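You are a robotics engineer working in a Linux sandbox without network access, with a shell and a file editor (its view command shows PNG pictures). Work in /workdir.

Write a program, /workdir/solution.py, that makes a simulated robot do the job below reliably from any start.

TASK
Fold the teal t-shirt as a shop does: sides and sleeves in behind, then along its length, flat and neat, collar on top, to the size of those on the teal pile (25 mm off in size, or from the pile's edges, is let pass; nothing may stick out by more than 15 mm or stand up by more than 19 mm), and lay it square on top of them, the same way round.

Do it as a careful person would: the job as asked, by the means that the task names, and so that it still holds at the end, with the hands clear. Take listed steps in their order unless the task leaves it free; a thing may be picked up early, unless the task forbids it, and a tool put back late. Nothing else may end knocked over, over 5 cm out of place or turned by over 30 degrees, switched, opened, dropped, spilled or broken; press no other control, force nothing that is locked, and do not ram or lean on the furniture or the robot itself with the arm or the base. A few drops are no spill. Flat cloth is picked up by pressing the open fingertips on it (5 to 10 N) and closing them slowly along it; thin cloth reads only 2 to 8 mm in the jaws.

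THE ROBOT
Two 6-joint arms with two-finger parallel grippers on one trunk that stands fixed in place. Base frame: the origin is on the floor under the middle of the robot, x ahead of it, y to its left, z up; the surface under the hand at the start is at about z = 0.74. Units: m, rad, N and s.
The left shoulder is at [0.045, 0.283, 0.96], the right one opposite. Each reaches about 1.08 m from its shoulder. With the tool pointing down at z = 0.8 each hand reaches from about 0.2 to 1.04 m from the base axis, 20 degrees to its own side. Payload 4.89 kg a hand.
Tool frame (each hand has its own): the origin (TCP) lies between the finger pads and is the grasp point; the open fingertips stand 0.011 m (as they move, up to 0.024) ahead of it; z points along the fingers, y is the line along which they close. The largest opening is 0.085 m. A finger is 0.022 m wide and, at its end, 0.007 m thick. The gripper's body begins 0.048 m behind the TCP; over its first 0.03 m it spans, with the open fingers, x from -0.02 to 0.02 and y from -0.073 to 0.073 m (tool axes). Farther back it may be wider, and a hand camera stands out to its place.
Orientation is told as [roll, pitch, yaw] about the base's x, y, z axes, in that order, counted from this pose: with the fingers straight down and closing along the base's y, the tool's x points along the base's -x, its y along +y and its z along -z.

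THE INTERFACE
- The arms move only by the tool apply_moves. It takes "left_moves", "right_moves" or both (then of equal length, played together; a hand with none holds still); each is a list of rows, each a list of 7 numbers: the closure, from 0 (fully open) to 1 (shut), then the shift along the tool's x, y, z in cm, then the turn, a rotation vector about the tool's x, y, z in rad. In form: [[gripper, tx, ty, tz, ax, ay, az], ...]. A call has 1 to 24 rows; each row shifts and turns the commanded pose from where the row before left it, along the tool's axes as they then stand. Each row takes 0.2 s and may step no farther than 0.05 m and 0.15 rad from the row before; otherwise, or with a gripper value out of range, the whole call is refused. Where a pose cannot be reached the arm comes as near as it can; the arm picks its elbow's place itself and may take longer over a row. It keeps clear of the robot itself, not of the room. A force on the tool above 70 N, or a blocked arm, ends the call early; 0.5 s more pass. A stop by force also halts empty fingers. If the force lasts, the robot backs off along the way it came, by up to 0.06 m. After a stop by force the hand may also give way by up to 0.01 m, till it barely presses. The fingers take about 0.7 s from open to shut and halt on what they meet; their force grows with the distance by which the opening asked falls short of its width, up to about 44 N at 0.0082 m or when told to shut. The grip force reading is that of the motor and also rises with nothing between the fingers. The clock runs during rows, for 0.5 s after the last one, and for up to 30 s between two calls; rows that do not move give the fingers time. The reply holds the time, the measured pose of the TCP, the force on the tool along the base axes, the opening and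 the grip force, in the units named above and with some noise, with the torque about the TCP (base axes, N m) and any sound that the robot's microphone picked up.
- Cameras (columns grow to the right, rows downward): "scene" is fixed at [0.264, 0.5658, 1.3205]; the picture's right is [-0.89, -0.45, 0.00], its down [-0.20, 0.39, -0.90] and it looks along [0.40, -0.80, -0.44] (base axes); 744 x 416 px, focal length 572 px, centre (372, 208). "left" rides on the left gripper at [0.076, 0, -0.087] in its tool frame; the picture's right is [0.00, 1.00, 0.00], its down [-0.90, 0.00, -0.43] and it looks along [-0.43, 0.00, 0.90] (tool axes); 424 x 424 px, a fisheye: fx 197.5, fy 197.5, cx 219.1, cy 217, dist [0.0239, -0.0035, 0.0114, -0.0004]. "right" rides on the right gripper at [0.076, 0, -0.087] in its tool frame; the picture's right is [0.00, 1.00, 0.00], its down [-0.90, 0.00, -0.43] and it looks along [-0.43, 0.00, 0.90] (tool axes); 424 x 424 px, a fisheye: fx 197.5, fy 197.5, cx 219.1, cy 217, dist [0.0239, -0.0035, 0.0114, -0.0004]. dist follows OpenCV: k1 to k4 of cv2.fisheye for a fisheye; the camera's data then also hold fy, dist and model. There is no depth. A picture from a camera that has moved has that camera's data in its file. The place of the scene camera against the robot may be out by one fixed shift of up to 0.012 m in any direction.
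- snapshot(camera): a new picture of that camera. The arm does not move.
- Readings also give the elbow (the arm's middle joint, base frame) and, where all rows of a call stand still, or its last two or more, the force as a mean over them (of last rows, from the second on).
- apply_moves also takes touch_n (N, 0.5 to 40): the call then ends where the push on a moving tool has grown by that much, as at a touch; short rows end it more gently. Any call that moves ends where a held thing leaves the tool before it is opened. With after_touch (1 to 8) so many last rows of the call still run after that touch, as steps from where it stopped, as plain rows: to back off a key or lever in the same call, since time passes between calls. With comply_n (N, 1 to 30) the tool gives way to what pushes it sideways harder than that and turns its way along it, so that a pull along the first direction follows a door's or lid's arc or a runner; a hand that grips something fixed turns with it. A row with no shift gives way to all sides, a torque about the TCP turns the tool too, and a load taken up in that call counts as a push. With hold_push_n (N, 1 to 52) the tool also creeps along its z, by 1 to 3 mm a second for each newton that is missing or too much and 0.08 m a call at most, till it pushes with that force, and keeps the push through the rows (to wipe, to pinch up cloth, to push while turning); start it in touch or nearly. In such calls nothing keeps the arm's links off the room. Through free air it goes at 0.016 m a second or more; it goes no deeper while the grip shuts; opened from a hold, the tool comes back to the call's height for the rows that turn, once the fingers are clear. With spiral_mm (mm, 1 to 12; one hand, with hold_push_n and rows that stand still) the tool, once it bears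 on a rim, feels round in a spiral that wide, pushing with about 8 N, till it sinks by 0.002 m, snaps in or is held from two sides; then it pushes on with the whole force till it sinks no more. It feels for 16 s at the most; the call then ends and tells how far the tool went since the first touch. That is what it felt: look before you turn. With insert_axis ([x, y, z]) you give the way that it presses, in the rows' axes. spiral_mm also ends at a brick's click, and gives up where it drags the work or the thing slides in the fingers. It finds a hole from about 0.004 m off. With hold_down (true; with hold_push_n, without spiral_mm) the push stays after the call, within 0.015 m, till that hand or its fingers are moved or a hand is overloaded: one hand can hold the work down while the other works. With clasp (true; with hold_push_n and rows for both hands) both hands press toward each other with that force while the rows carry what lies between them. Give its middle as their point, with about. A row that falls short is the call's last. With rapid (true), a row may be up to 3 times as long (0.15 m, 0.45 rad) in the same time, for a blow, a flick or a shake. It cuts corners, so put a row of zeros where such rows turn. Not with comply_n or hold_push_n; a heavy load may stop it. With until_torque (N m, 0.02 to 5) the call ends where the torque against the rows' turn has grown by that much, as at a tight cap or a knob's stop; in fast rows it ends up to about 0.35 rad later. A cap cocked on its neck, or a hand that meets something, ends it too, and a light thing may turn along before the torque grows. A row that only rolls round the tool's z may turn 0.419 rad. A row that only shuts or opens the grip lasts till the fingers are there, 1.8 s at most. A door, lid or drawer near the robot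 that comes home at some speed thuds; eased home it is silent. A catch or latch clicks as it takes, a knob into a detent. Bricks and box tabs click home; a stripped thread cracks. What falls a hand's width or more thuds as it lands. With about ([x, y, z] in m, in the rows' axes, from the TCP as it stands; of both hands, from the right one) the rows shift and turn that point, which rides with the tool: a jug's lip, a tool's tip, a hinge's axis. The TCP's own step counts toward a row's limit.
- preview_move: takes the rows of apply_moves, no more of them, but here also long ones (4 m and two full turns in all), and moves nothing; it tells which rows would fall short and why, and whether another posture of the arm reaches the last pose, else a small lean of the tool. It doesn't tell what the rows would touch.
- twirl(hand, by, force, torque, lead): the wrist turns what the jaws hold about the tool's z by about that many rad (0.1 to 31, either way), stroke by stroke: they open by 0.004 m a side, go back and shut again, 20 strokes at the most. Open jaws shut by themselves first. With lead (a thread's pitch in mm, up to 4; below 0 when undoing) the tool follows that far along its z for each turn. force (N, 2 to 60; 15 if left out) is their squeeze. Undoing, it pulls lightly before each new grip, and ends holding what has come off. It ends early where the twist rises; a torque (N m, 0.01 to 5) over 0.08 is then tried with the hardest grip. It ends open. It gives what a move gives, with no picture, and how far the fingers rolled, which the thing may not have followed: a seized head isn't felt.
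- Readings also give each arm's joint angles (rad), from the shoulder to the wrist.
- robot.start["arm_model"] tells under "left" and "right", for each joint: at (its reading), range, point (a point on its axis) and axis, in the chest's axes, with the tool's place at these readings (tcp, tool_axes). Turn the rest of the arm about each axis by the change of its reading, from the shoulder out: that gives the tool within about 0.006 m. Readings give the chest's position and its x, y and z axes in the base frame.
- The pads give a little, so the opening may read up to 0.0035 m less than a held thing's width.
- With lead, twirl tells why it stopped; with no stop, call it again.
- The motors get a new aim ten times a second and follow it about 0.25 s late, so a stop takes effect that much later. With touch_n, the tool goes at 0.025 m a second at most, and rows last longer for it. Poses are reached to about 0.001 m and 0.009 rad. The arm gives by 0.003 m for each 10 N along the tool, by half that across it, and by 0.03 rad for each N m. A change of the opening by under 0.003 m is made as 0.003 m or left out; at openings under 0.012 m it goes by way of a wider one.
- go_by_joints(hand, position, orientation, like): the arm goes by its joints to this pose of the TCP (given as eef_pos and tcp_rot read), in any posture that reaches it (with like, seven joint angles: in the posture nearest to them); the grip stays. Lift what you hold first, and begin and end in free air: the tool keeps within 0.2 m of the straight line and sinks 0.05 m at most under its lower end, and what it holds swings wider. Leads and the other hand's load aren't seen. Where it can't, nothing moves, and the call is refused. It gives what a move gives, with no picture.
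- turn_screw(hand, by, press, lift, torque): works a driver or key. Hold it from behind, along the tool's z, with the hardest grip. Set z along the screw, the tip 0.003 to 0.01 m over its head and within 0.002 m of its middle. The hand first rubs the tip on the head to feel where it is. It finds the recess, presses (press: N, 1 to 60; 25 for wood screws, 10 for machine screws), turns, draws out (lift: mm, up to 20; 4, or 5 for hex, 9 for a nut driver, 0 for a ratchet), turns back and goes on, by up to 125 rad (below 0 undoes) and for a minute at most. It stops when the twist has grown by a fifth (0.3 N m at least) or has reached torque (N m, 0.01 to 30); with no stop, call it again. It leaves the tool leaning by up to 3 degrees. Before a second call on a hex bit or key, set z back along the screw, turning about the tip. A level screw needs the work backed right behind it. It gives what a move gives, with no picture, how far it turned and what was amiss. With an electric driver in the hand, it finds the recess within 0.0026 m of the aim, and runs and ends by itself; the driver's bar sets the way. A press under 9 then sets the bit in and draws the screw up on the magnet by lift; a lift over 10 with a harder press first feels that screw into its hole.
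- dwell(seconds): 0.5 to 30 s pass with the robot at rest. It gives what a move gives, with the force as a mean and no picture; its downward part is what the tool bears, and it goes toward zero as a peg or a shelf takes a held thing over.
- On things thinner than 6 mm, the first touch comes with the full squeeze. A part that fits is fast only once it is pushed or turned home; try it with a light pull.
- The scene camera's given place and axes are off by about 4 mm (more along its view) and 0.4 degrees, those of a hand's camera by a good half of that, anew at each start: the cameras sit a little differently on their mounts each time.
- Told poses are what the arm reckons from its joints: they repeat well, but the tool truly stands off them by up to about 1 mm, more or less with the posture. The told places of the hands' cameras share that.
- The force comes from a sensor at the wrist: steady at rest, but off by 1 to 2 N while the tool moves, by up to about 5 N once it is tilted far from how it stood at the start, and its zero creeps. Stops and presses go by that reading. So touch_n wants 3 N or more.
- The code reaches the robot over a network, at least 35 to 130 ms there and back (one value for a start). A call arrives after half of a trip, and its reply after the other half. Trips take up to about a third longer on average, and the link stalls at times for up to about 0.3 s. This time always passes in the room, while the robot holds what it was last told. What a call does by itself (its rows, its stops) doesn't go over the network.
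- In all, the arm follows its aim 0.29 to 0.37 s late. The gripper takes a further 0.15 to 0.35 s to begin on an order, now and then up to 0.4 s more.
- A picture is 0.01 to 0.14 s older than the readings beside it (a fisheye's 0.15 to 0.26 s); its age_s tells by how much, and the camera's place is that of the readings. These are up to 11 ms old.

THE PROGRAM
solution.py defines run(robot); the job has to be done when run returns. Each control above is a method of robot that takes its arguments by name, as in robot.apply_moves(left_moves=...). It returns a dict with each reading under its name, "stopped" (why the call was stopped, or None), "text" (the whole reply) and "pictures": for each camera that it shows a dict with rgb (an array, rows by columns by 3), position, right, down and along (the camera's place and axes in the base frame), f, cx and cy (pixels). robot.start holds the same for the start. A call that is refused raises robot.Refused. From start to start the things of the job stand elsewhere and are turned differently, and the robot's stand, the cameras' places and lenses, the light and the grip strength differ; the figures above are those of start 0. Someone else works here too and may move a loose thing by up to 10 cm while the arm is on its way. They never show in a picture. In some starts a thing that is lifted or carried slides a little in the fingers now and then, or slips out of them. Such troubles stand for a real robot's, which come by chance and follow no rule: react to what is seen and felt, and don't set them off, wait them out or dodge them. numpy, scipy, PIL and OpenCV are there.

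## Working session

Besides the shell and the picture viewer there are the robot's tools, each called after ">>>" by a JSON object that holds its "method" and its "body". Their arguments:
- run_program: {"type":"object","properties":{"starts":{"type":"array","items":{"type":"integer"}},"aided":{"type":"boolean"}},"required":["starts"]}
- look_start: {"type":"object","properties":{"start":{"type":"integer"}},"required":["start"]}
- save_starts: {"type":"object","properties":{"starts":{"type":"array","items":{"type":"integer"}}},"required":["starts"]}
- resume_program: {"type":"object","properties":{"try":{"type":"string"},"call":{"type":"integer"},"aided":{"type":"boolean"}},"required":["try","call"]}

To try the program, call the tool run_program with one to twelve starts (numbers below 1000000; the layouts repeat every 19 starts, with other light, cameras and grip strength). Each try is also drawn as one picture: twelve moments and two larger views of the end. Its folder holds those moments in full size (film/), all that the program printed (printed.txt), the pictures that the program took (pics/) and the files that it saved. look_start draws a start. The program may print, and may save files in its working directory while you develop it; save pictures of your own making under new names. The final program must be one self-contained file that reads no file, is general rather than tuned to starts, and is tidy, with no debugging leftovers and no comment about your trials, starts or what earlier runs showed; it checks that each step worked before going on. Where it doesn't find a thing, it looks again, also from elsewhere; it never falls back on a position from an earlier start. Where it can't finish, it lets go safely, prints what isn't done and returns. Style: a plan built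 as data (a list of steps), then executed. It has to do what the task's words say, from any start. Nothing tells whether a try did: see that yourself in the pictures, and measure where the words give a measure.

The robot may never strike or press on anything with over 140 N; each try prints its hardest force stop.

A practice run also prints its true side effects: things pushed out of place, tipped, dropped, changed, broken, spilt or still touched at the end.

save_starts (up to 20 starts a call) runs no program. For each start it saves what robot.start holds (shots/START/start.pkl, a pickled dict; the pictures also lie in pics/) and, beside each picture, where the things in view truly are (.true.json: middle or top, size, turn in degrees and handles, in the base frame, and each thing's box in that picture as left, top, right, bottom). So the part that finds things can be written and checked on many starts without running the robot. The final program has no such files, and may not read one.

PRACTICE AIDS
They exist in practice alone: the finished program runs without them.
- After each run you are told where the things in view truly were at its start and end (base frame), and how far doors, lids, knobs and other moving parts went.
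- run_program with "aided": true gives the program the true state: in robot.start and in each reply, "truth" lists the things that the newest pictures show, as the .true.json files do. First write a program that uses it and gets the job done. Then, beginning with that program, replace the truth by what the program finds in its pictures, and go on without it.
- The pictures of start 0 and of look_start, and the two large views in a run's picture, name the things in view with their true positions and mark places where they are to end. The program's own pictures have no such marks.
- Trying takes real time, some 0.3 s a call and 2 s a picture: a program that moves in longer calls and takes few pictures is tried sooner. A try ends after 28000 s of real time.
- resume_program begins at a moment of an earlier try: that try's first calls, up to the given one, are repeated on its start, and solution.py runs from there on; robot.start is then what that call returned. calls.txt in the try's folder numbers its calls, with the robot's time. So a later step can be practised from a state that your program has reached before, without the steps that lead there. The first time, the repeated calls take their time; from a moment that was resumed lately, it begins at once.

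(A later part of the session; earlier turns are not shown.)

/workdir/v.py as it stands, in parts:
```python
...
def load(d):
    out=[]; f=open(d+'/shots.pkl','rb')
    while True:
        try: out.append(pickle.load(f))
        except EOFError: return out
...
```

View /workdir/tmp/a.png

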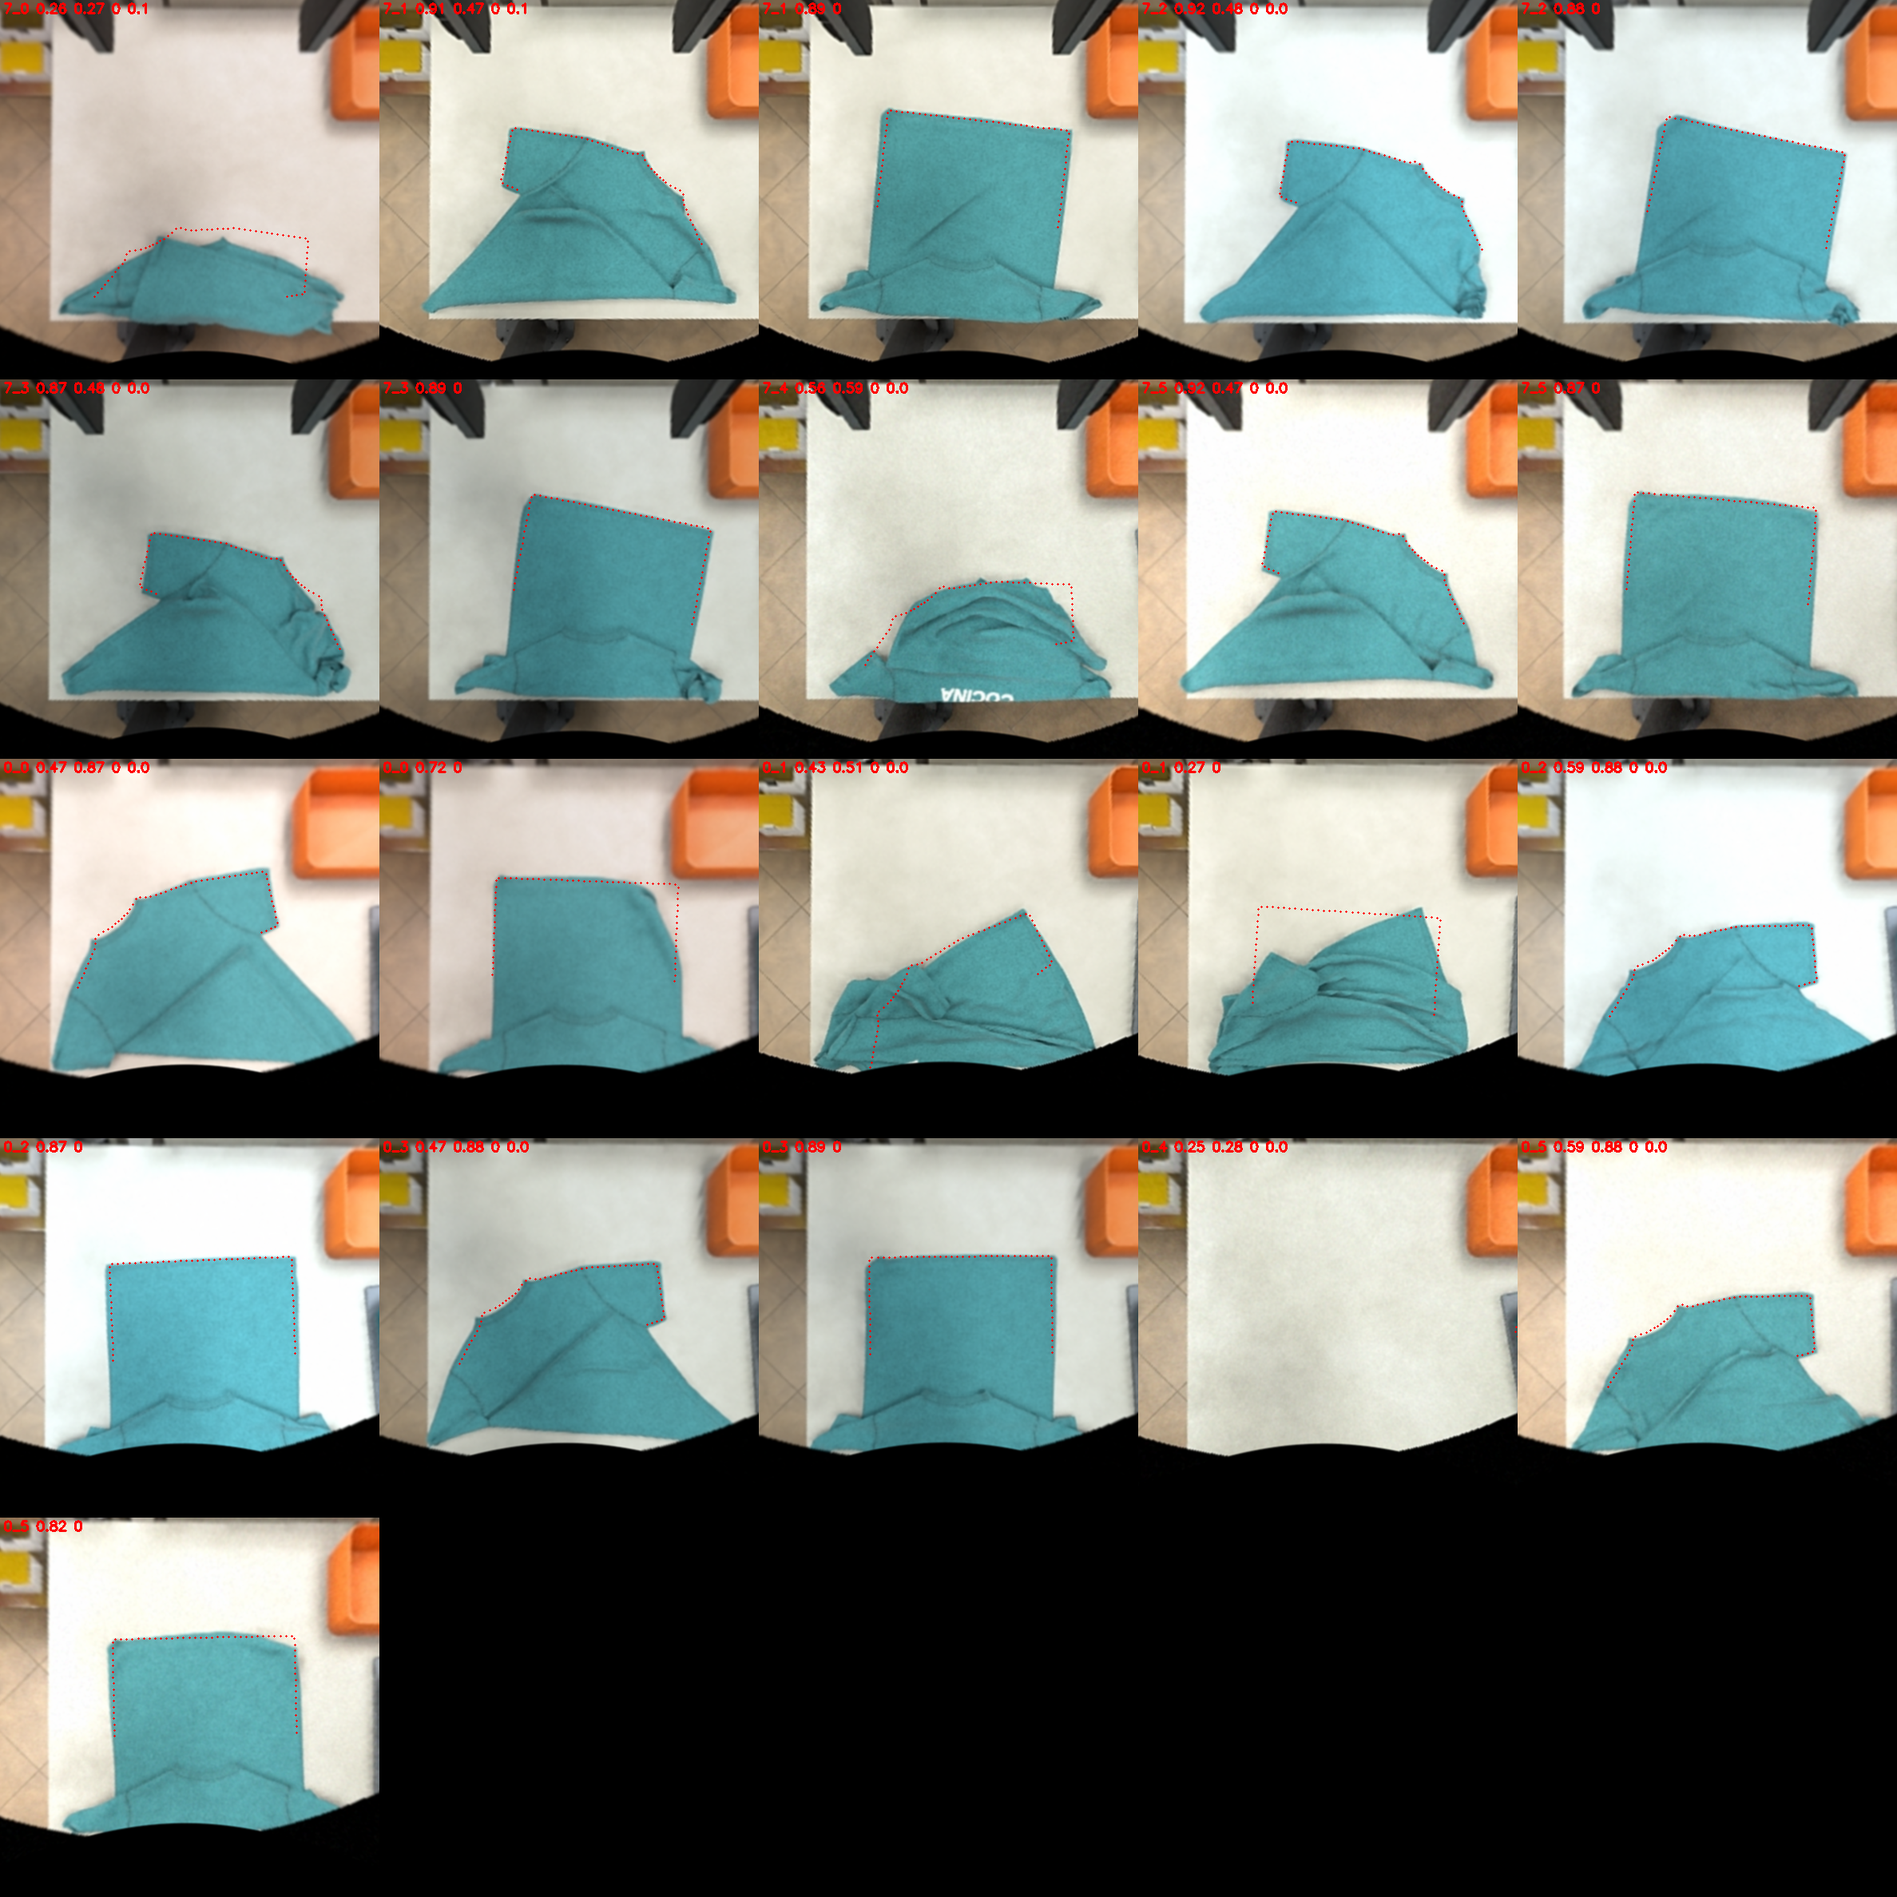

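```bash
cd /workdir; grep -B3 -A1 "held thing left" runs/*/log.txt | cut -c1-250; python3 - <<'E'
import pickle,numpy as np
for k in range(0,19):
    try: s=pickle.load(open(f'shots/{k}/start.pkl','rb'))
    except Exception as e: continue
    print(k,np.round(s['left_eef_pos'],2),np.round(s['right_eef_pos'],2),np.round(s['left_tcp_rot'],2),s['chest position'],np.round(s['chest axes'][0],3))
E
```

```text
runs/010_start1/log.txt-[1133]   SNAP sleeves right [[0.741, -0.309, 0.745], [0.911, -0.372, 0.742], [0.528, -0.206, 0.758], [0.987, 0.139, 0.696]] [0.635, 0.061, 0.742] 0.54 0.793
runs/010_start1/log.txt-[1133] pinch left [0.90559621 0.11388395] -0.020293617067532188 0.0
runs/010_start1/log.txt-[1133] pinch right [ 0.89602118 -0.35787618] -0.020293617067532327 0.0
runs/010_start1/log.txt:[1166] 105.8 rows 9 dt 3.6 ('l', [0.9078, 0.1126, 0.7667], [0.4, -0.1, 3.1], 0.0036) ('r', [0.8985, -0.3573, 0.7701], [-0.1, 0.2, 2.9], 0.0047)  stopped in row 9 (right hand): the held thing left the tool; the commanded pose i
runs/010_start1/log.txt-[1200] 107.9 rows 7 dt 2.1 ('l', [0.8999, -0.0616, 0.7878], [-2.3, 29.2, 0.4], 0.0036) ('r', [0.9028, -0.1661, 0.7872], [1.2, -30.7, 0.0], 0.0047)   
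--
runs/012_start2/log.txt-[228] pinch right [ 0.444      -0.23758064] 1.5707963267948961 0.0
runs/012_start2/log.txt-[245] 116.8 rows 9 dt 3.2 ('l', [0.4446, 0.0071, 0.7686], [-1.3, -0.5, 7.7], 0.0) ('r', [0.4428, -0.2423, 0.7681], [0.5, 0.6, 9.3], 0.0)   
runs/012_start2/log.txt-[245] ug 0.31499999999999995 back 0.05899999999999994
runs/012_start2/log.txt:[258] 118.1 rows 23 dt 1.3 ('l', [0.3888, 0.0067, 0.7907], [-0.2, 0.2, -0.3], 0.0) ('r', [0.3873, -0.2413, 0.7902], [0.7, 0.0, 0.1], 0.0) ['left', 'right'] stopped in row 4 (left hand): the held thing left the tool; the comman
runs/012_start2/log.txt-[285] 120.7 rows 7 dt 2.6 ('l', [1.0101, 0.0085, 0.8696], [-0.7, 0.7, -0.6], 0.02) ('r', [1.0154, -0.2388, 0.8729], [0.8, -0.4, -0.3], 0.02)   
0 [0.63 0.22 1.03] [ 0.57 -0.22  1.02] [0. 0. 0.] [-0.0, 0.0001, 0.96] [ 1. -0.  0.]
1 [0.54 0.25 1.08] [ 0.57 -0.33  1.07] [-0.  0.  0.] [0.0, -0.0001, 0.96] [ 1. -0.  0.]
2 [0.56 0.21 1.13] [ 0.58 -0.31  1.12] [ 0. -0.  0.] [0.0001, 0.0001, 0.96] [ 1. -0.  0.]
3 [0.61 0.29 1.06] [ 0.51 -0.23  1.12] [0. 0. 0.] [0.0, 0.0, 0.96] [ 1. -0.  0.]
4 [0.54 0.14 1.07] [ 0.66 -0.36  1.07] [0. 0. 0.] [0.0001, -0.0001, 0.96] [1. 0. 0.]
5 [0.54 0.14 1.05] [ 0.63 -0.36  1.04] [0. 0. 0.] [-0.0001, 0.0001, 0.9599] [ 1. -0.  0.]
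6 [0.53 0.17 1.12] [ 0.51 -0.23  1.1 ] [ 0.  0. -0.] [-0.0001, 0.0001, 0.9601] [ 1. -0.  0.]
7 [0.59 0.15 1.1 ] [ 0.65 -0.28  1.06] [0. 0. 0.] [-0.0001, 0.0001, 0.96] [ 1. -0.  0.]
8 [0.54 0.16 1.1 ] [ 0.69 -0.41  1.06] [ 0.  0. -0.] [-0.0001, 0.0001, 0.9599] [ 1. -0.  0.]
9 [0.53 0.17 1.09] [ 0.51 -0.23  1.02] [0. 0. 0.] [-0.0001, -0.0001, 0.9599] [ 1. -0.  0.]
10 [0.58 0.23 1.07] [ 0.63 -0.32  1.05] [ 0.  0. -0.] [-0.0001, 0.0001, 0.96] [ 1. -0.  0.]
11 [0.62 0.19 1.06] [ 0.68 -0.39  1.02] [ 0. -0.  0.] [0.0001, 0.0, 0.96] [1. 0. 0.]
12 [0.56 0.25 1.03] [ 0.52 -0.21  1.05] [0. 0. 0.] [0.0, 0.0001, 0.9599] [ 1. -0.  0.]
13 [0.54 0.15 1.1 ] [ 0.53 -0.19  1.06] [0. 0. 0.] [-0.0001, -0.0, 0.9599] [ 1. -0.  0.]
14 [0.58 0.14 1.04] [ 0.61 -0.35  1.08] [0. 0. 0.] [0.0, -0.0001, 0.9598] [ 1. -0.  0.]
15 [0.61 0.18 1.1 ] [ 0.66 -0.38  1.05] [ 0. -0.  0.] [0.0, 0.0, 0.96] [1. 0. 0.]
16 [0.57 0.19 1.11] [ 0.61 -0.21  1.07] [0. 0. 0.] [-0.0, -0.0, 0.9602] [ 1. -0.  0.]
17 [0.62 0.3  1.03] [ 0.63 -0.34  1.05] [0. 0. 0.] [0.0001, 0.0001, 0.9598] [ 1. -0.  0.]
18 [0.6  0.28 1.12] [ 0.59 -0.23  1.06] [0. 0. 0.] [0.0, -0.0001, 0.9599] [ 1. -0.  0.]
```

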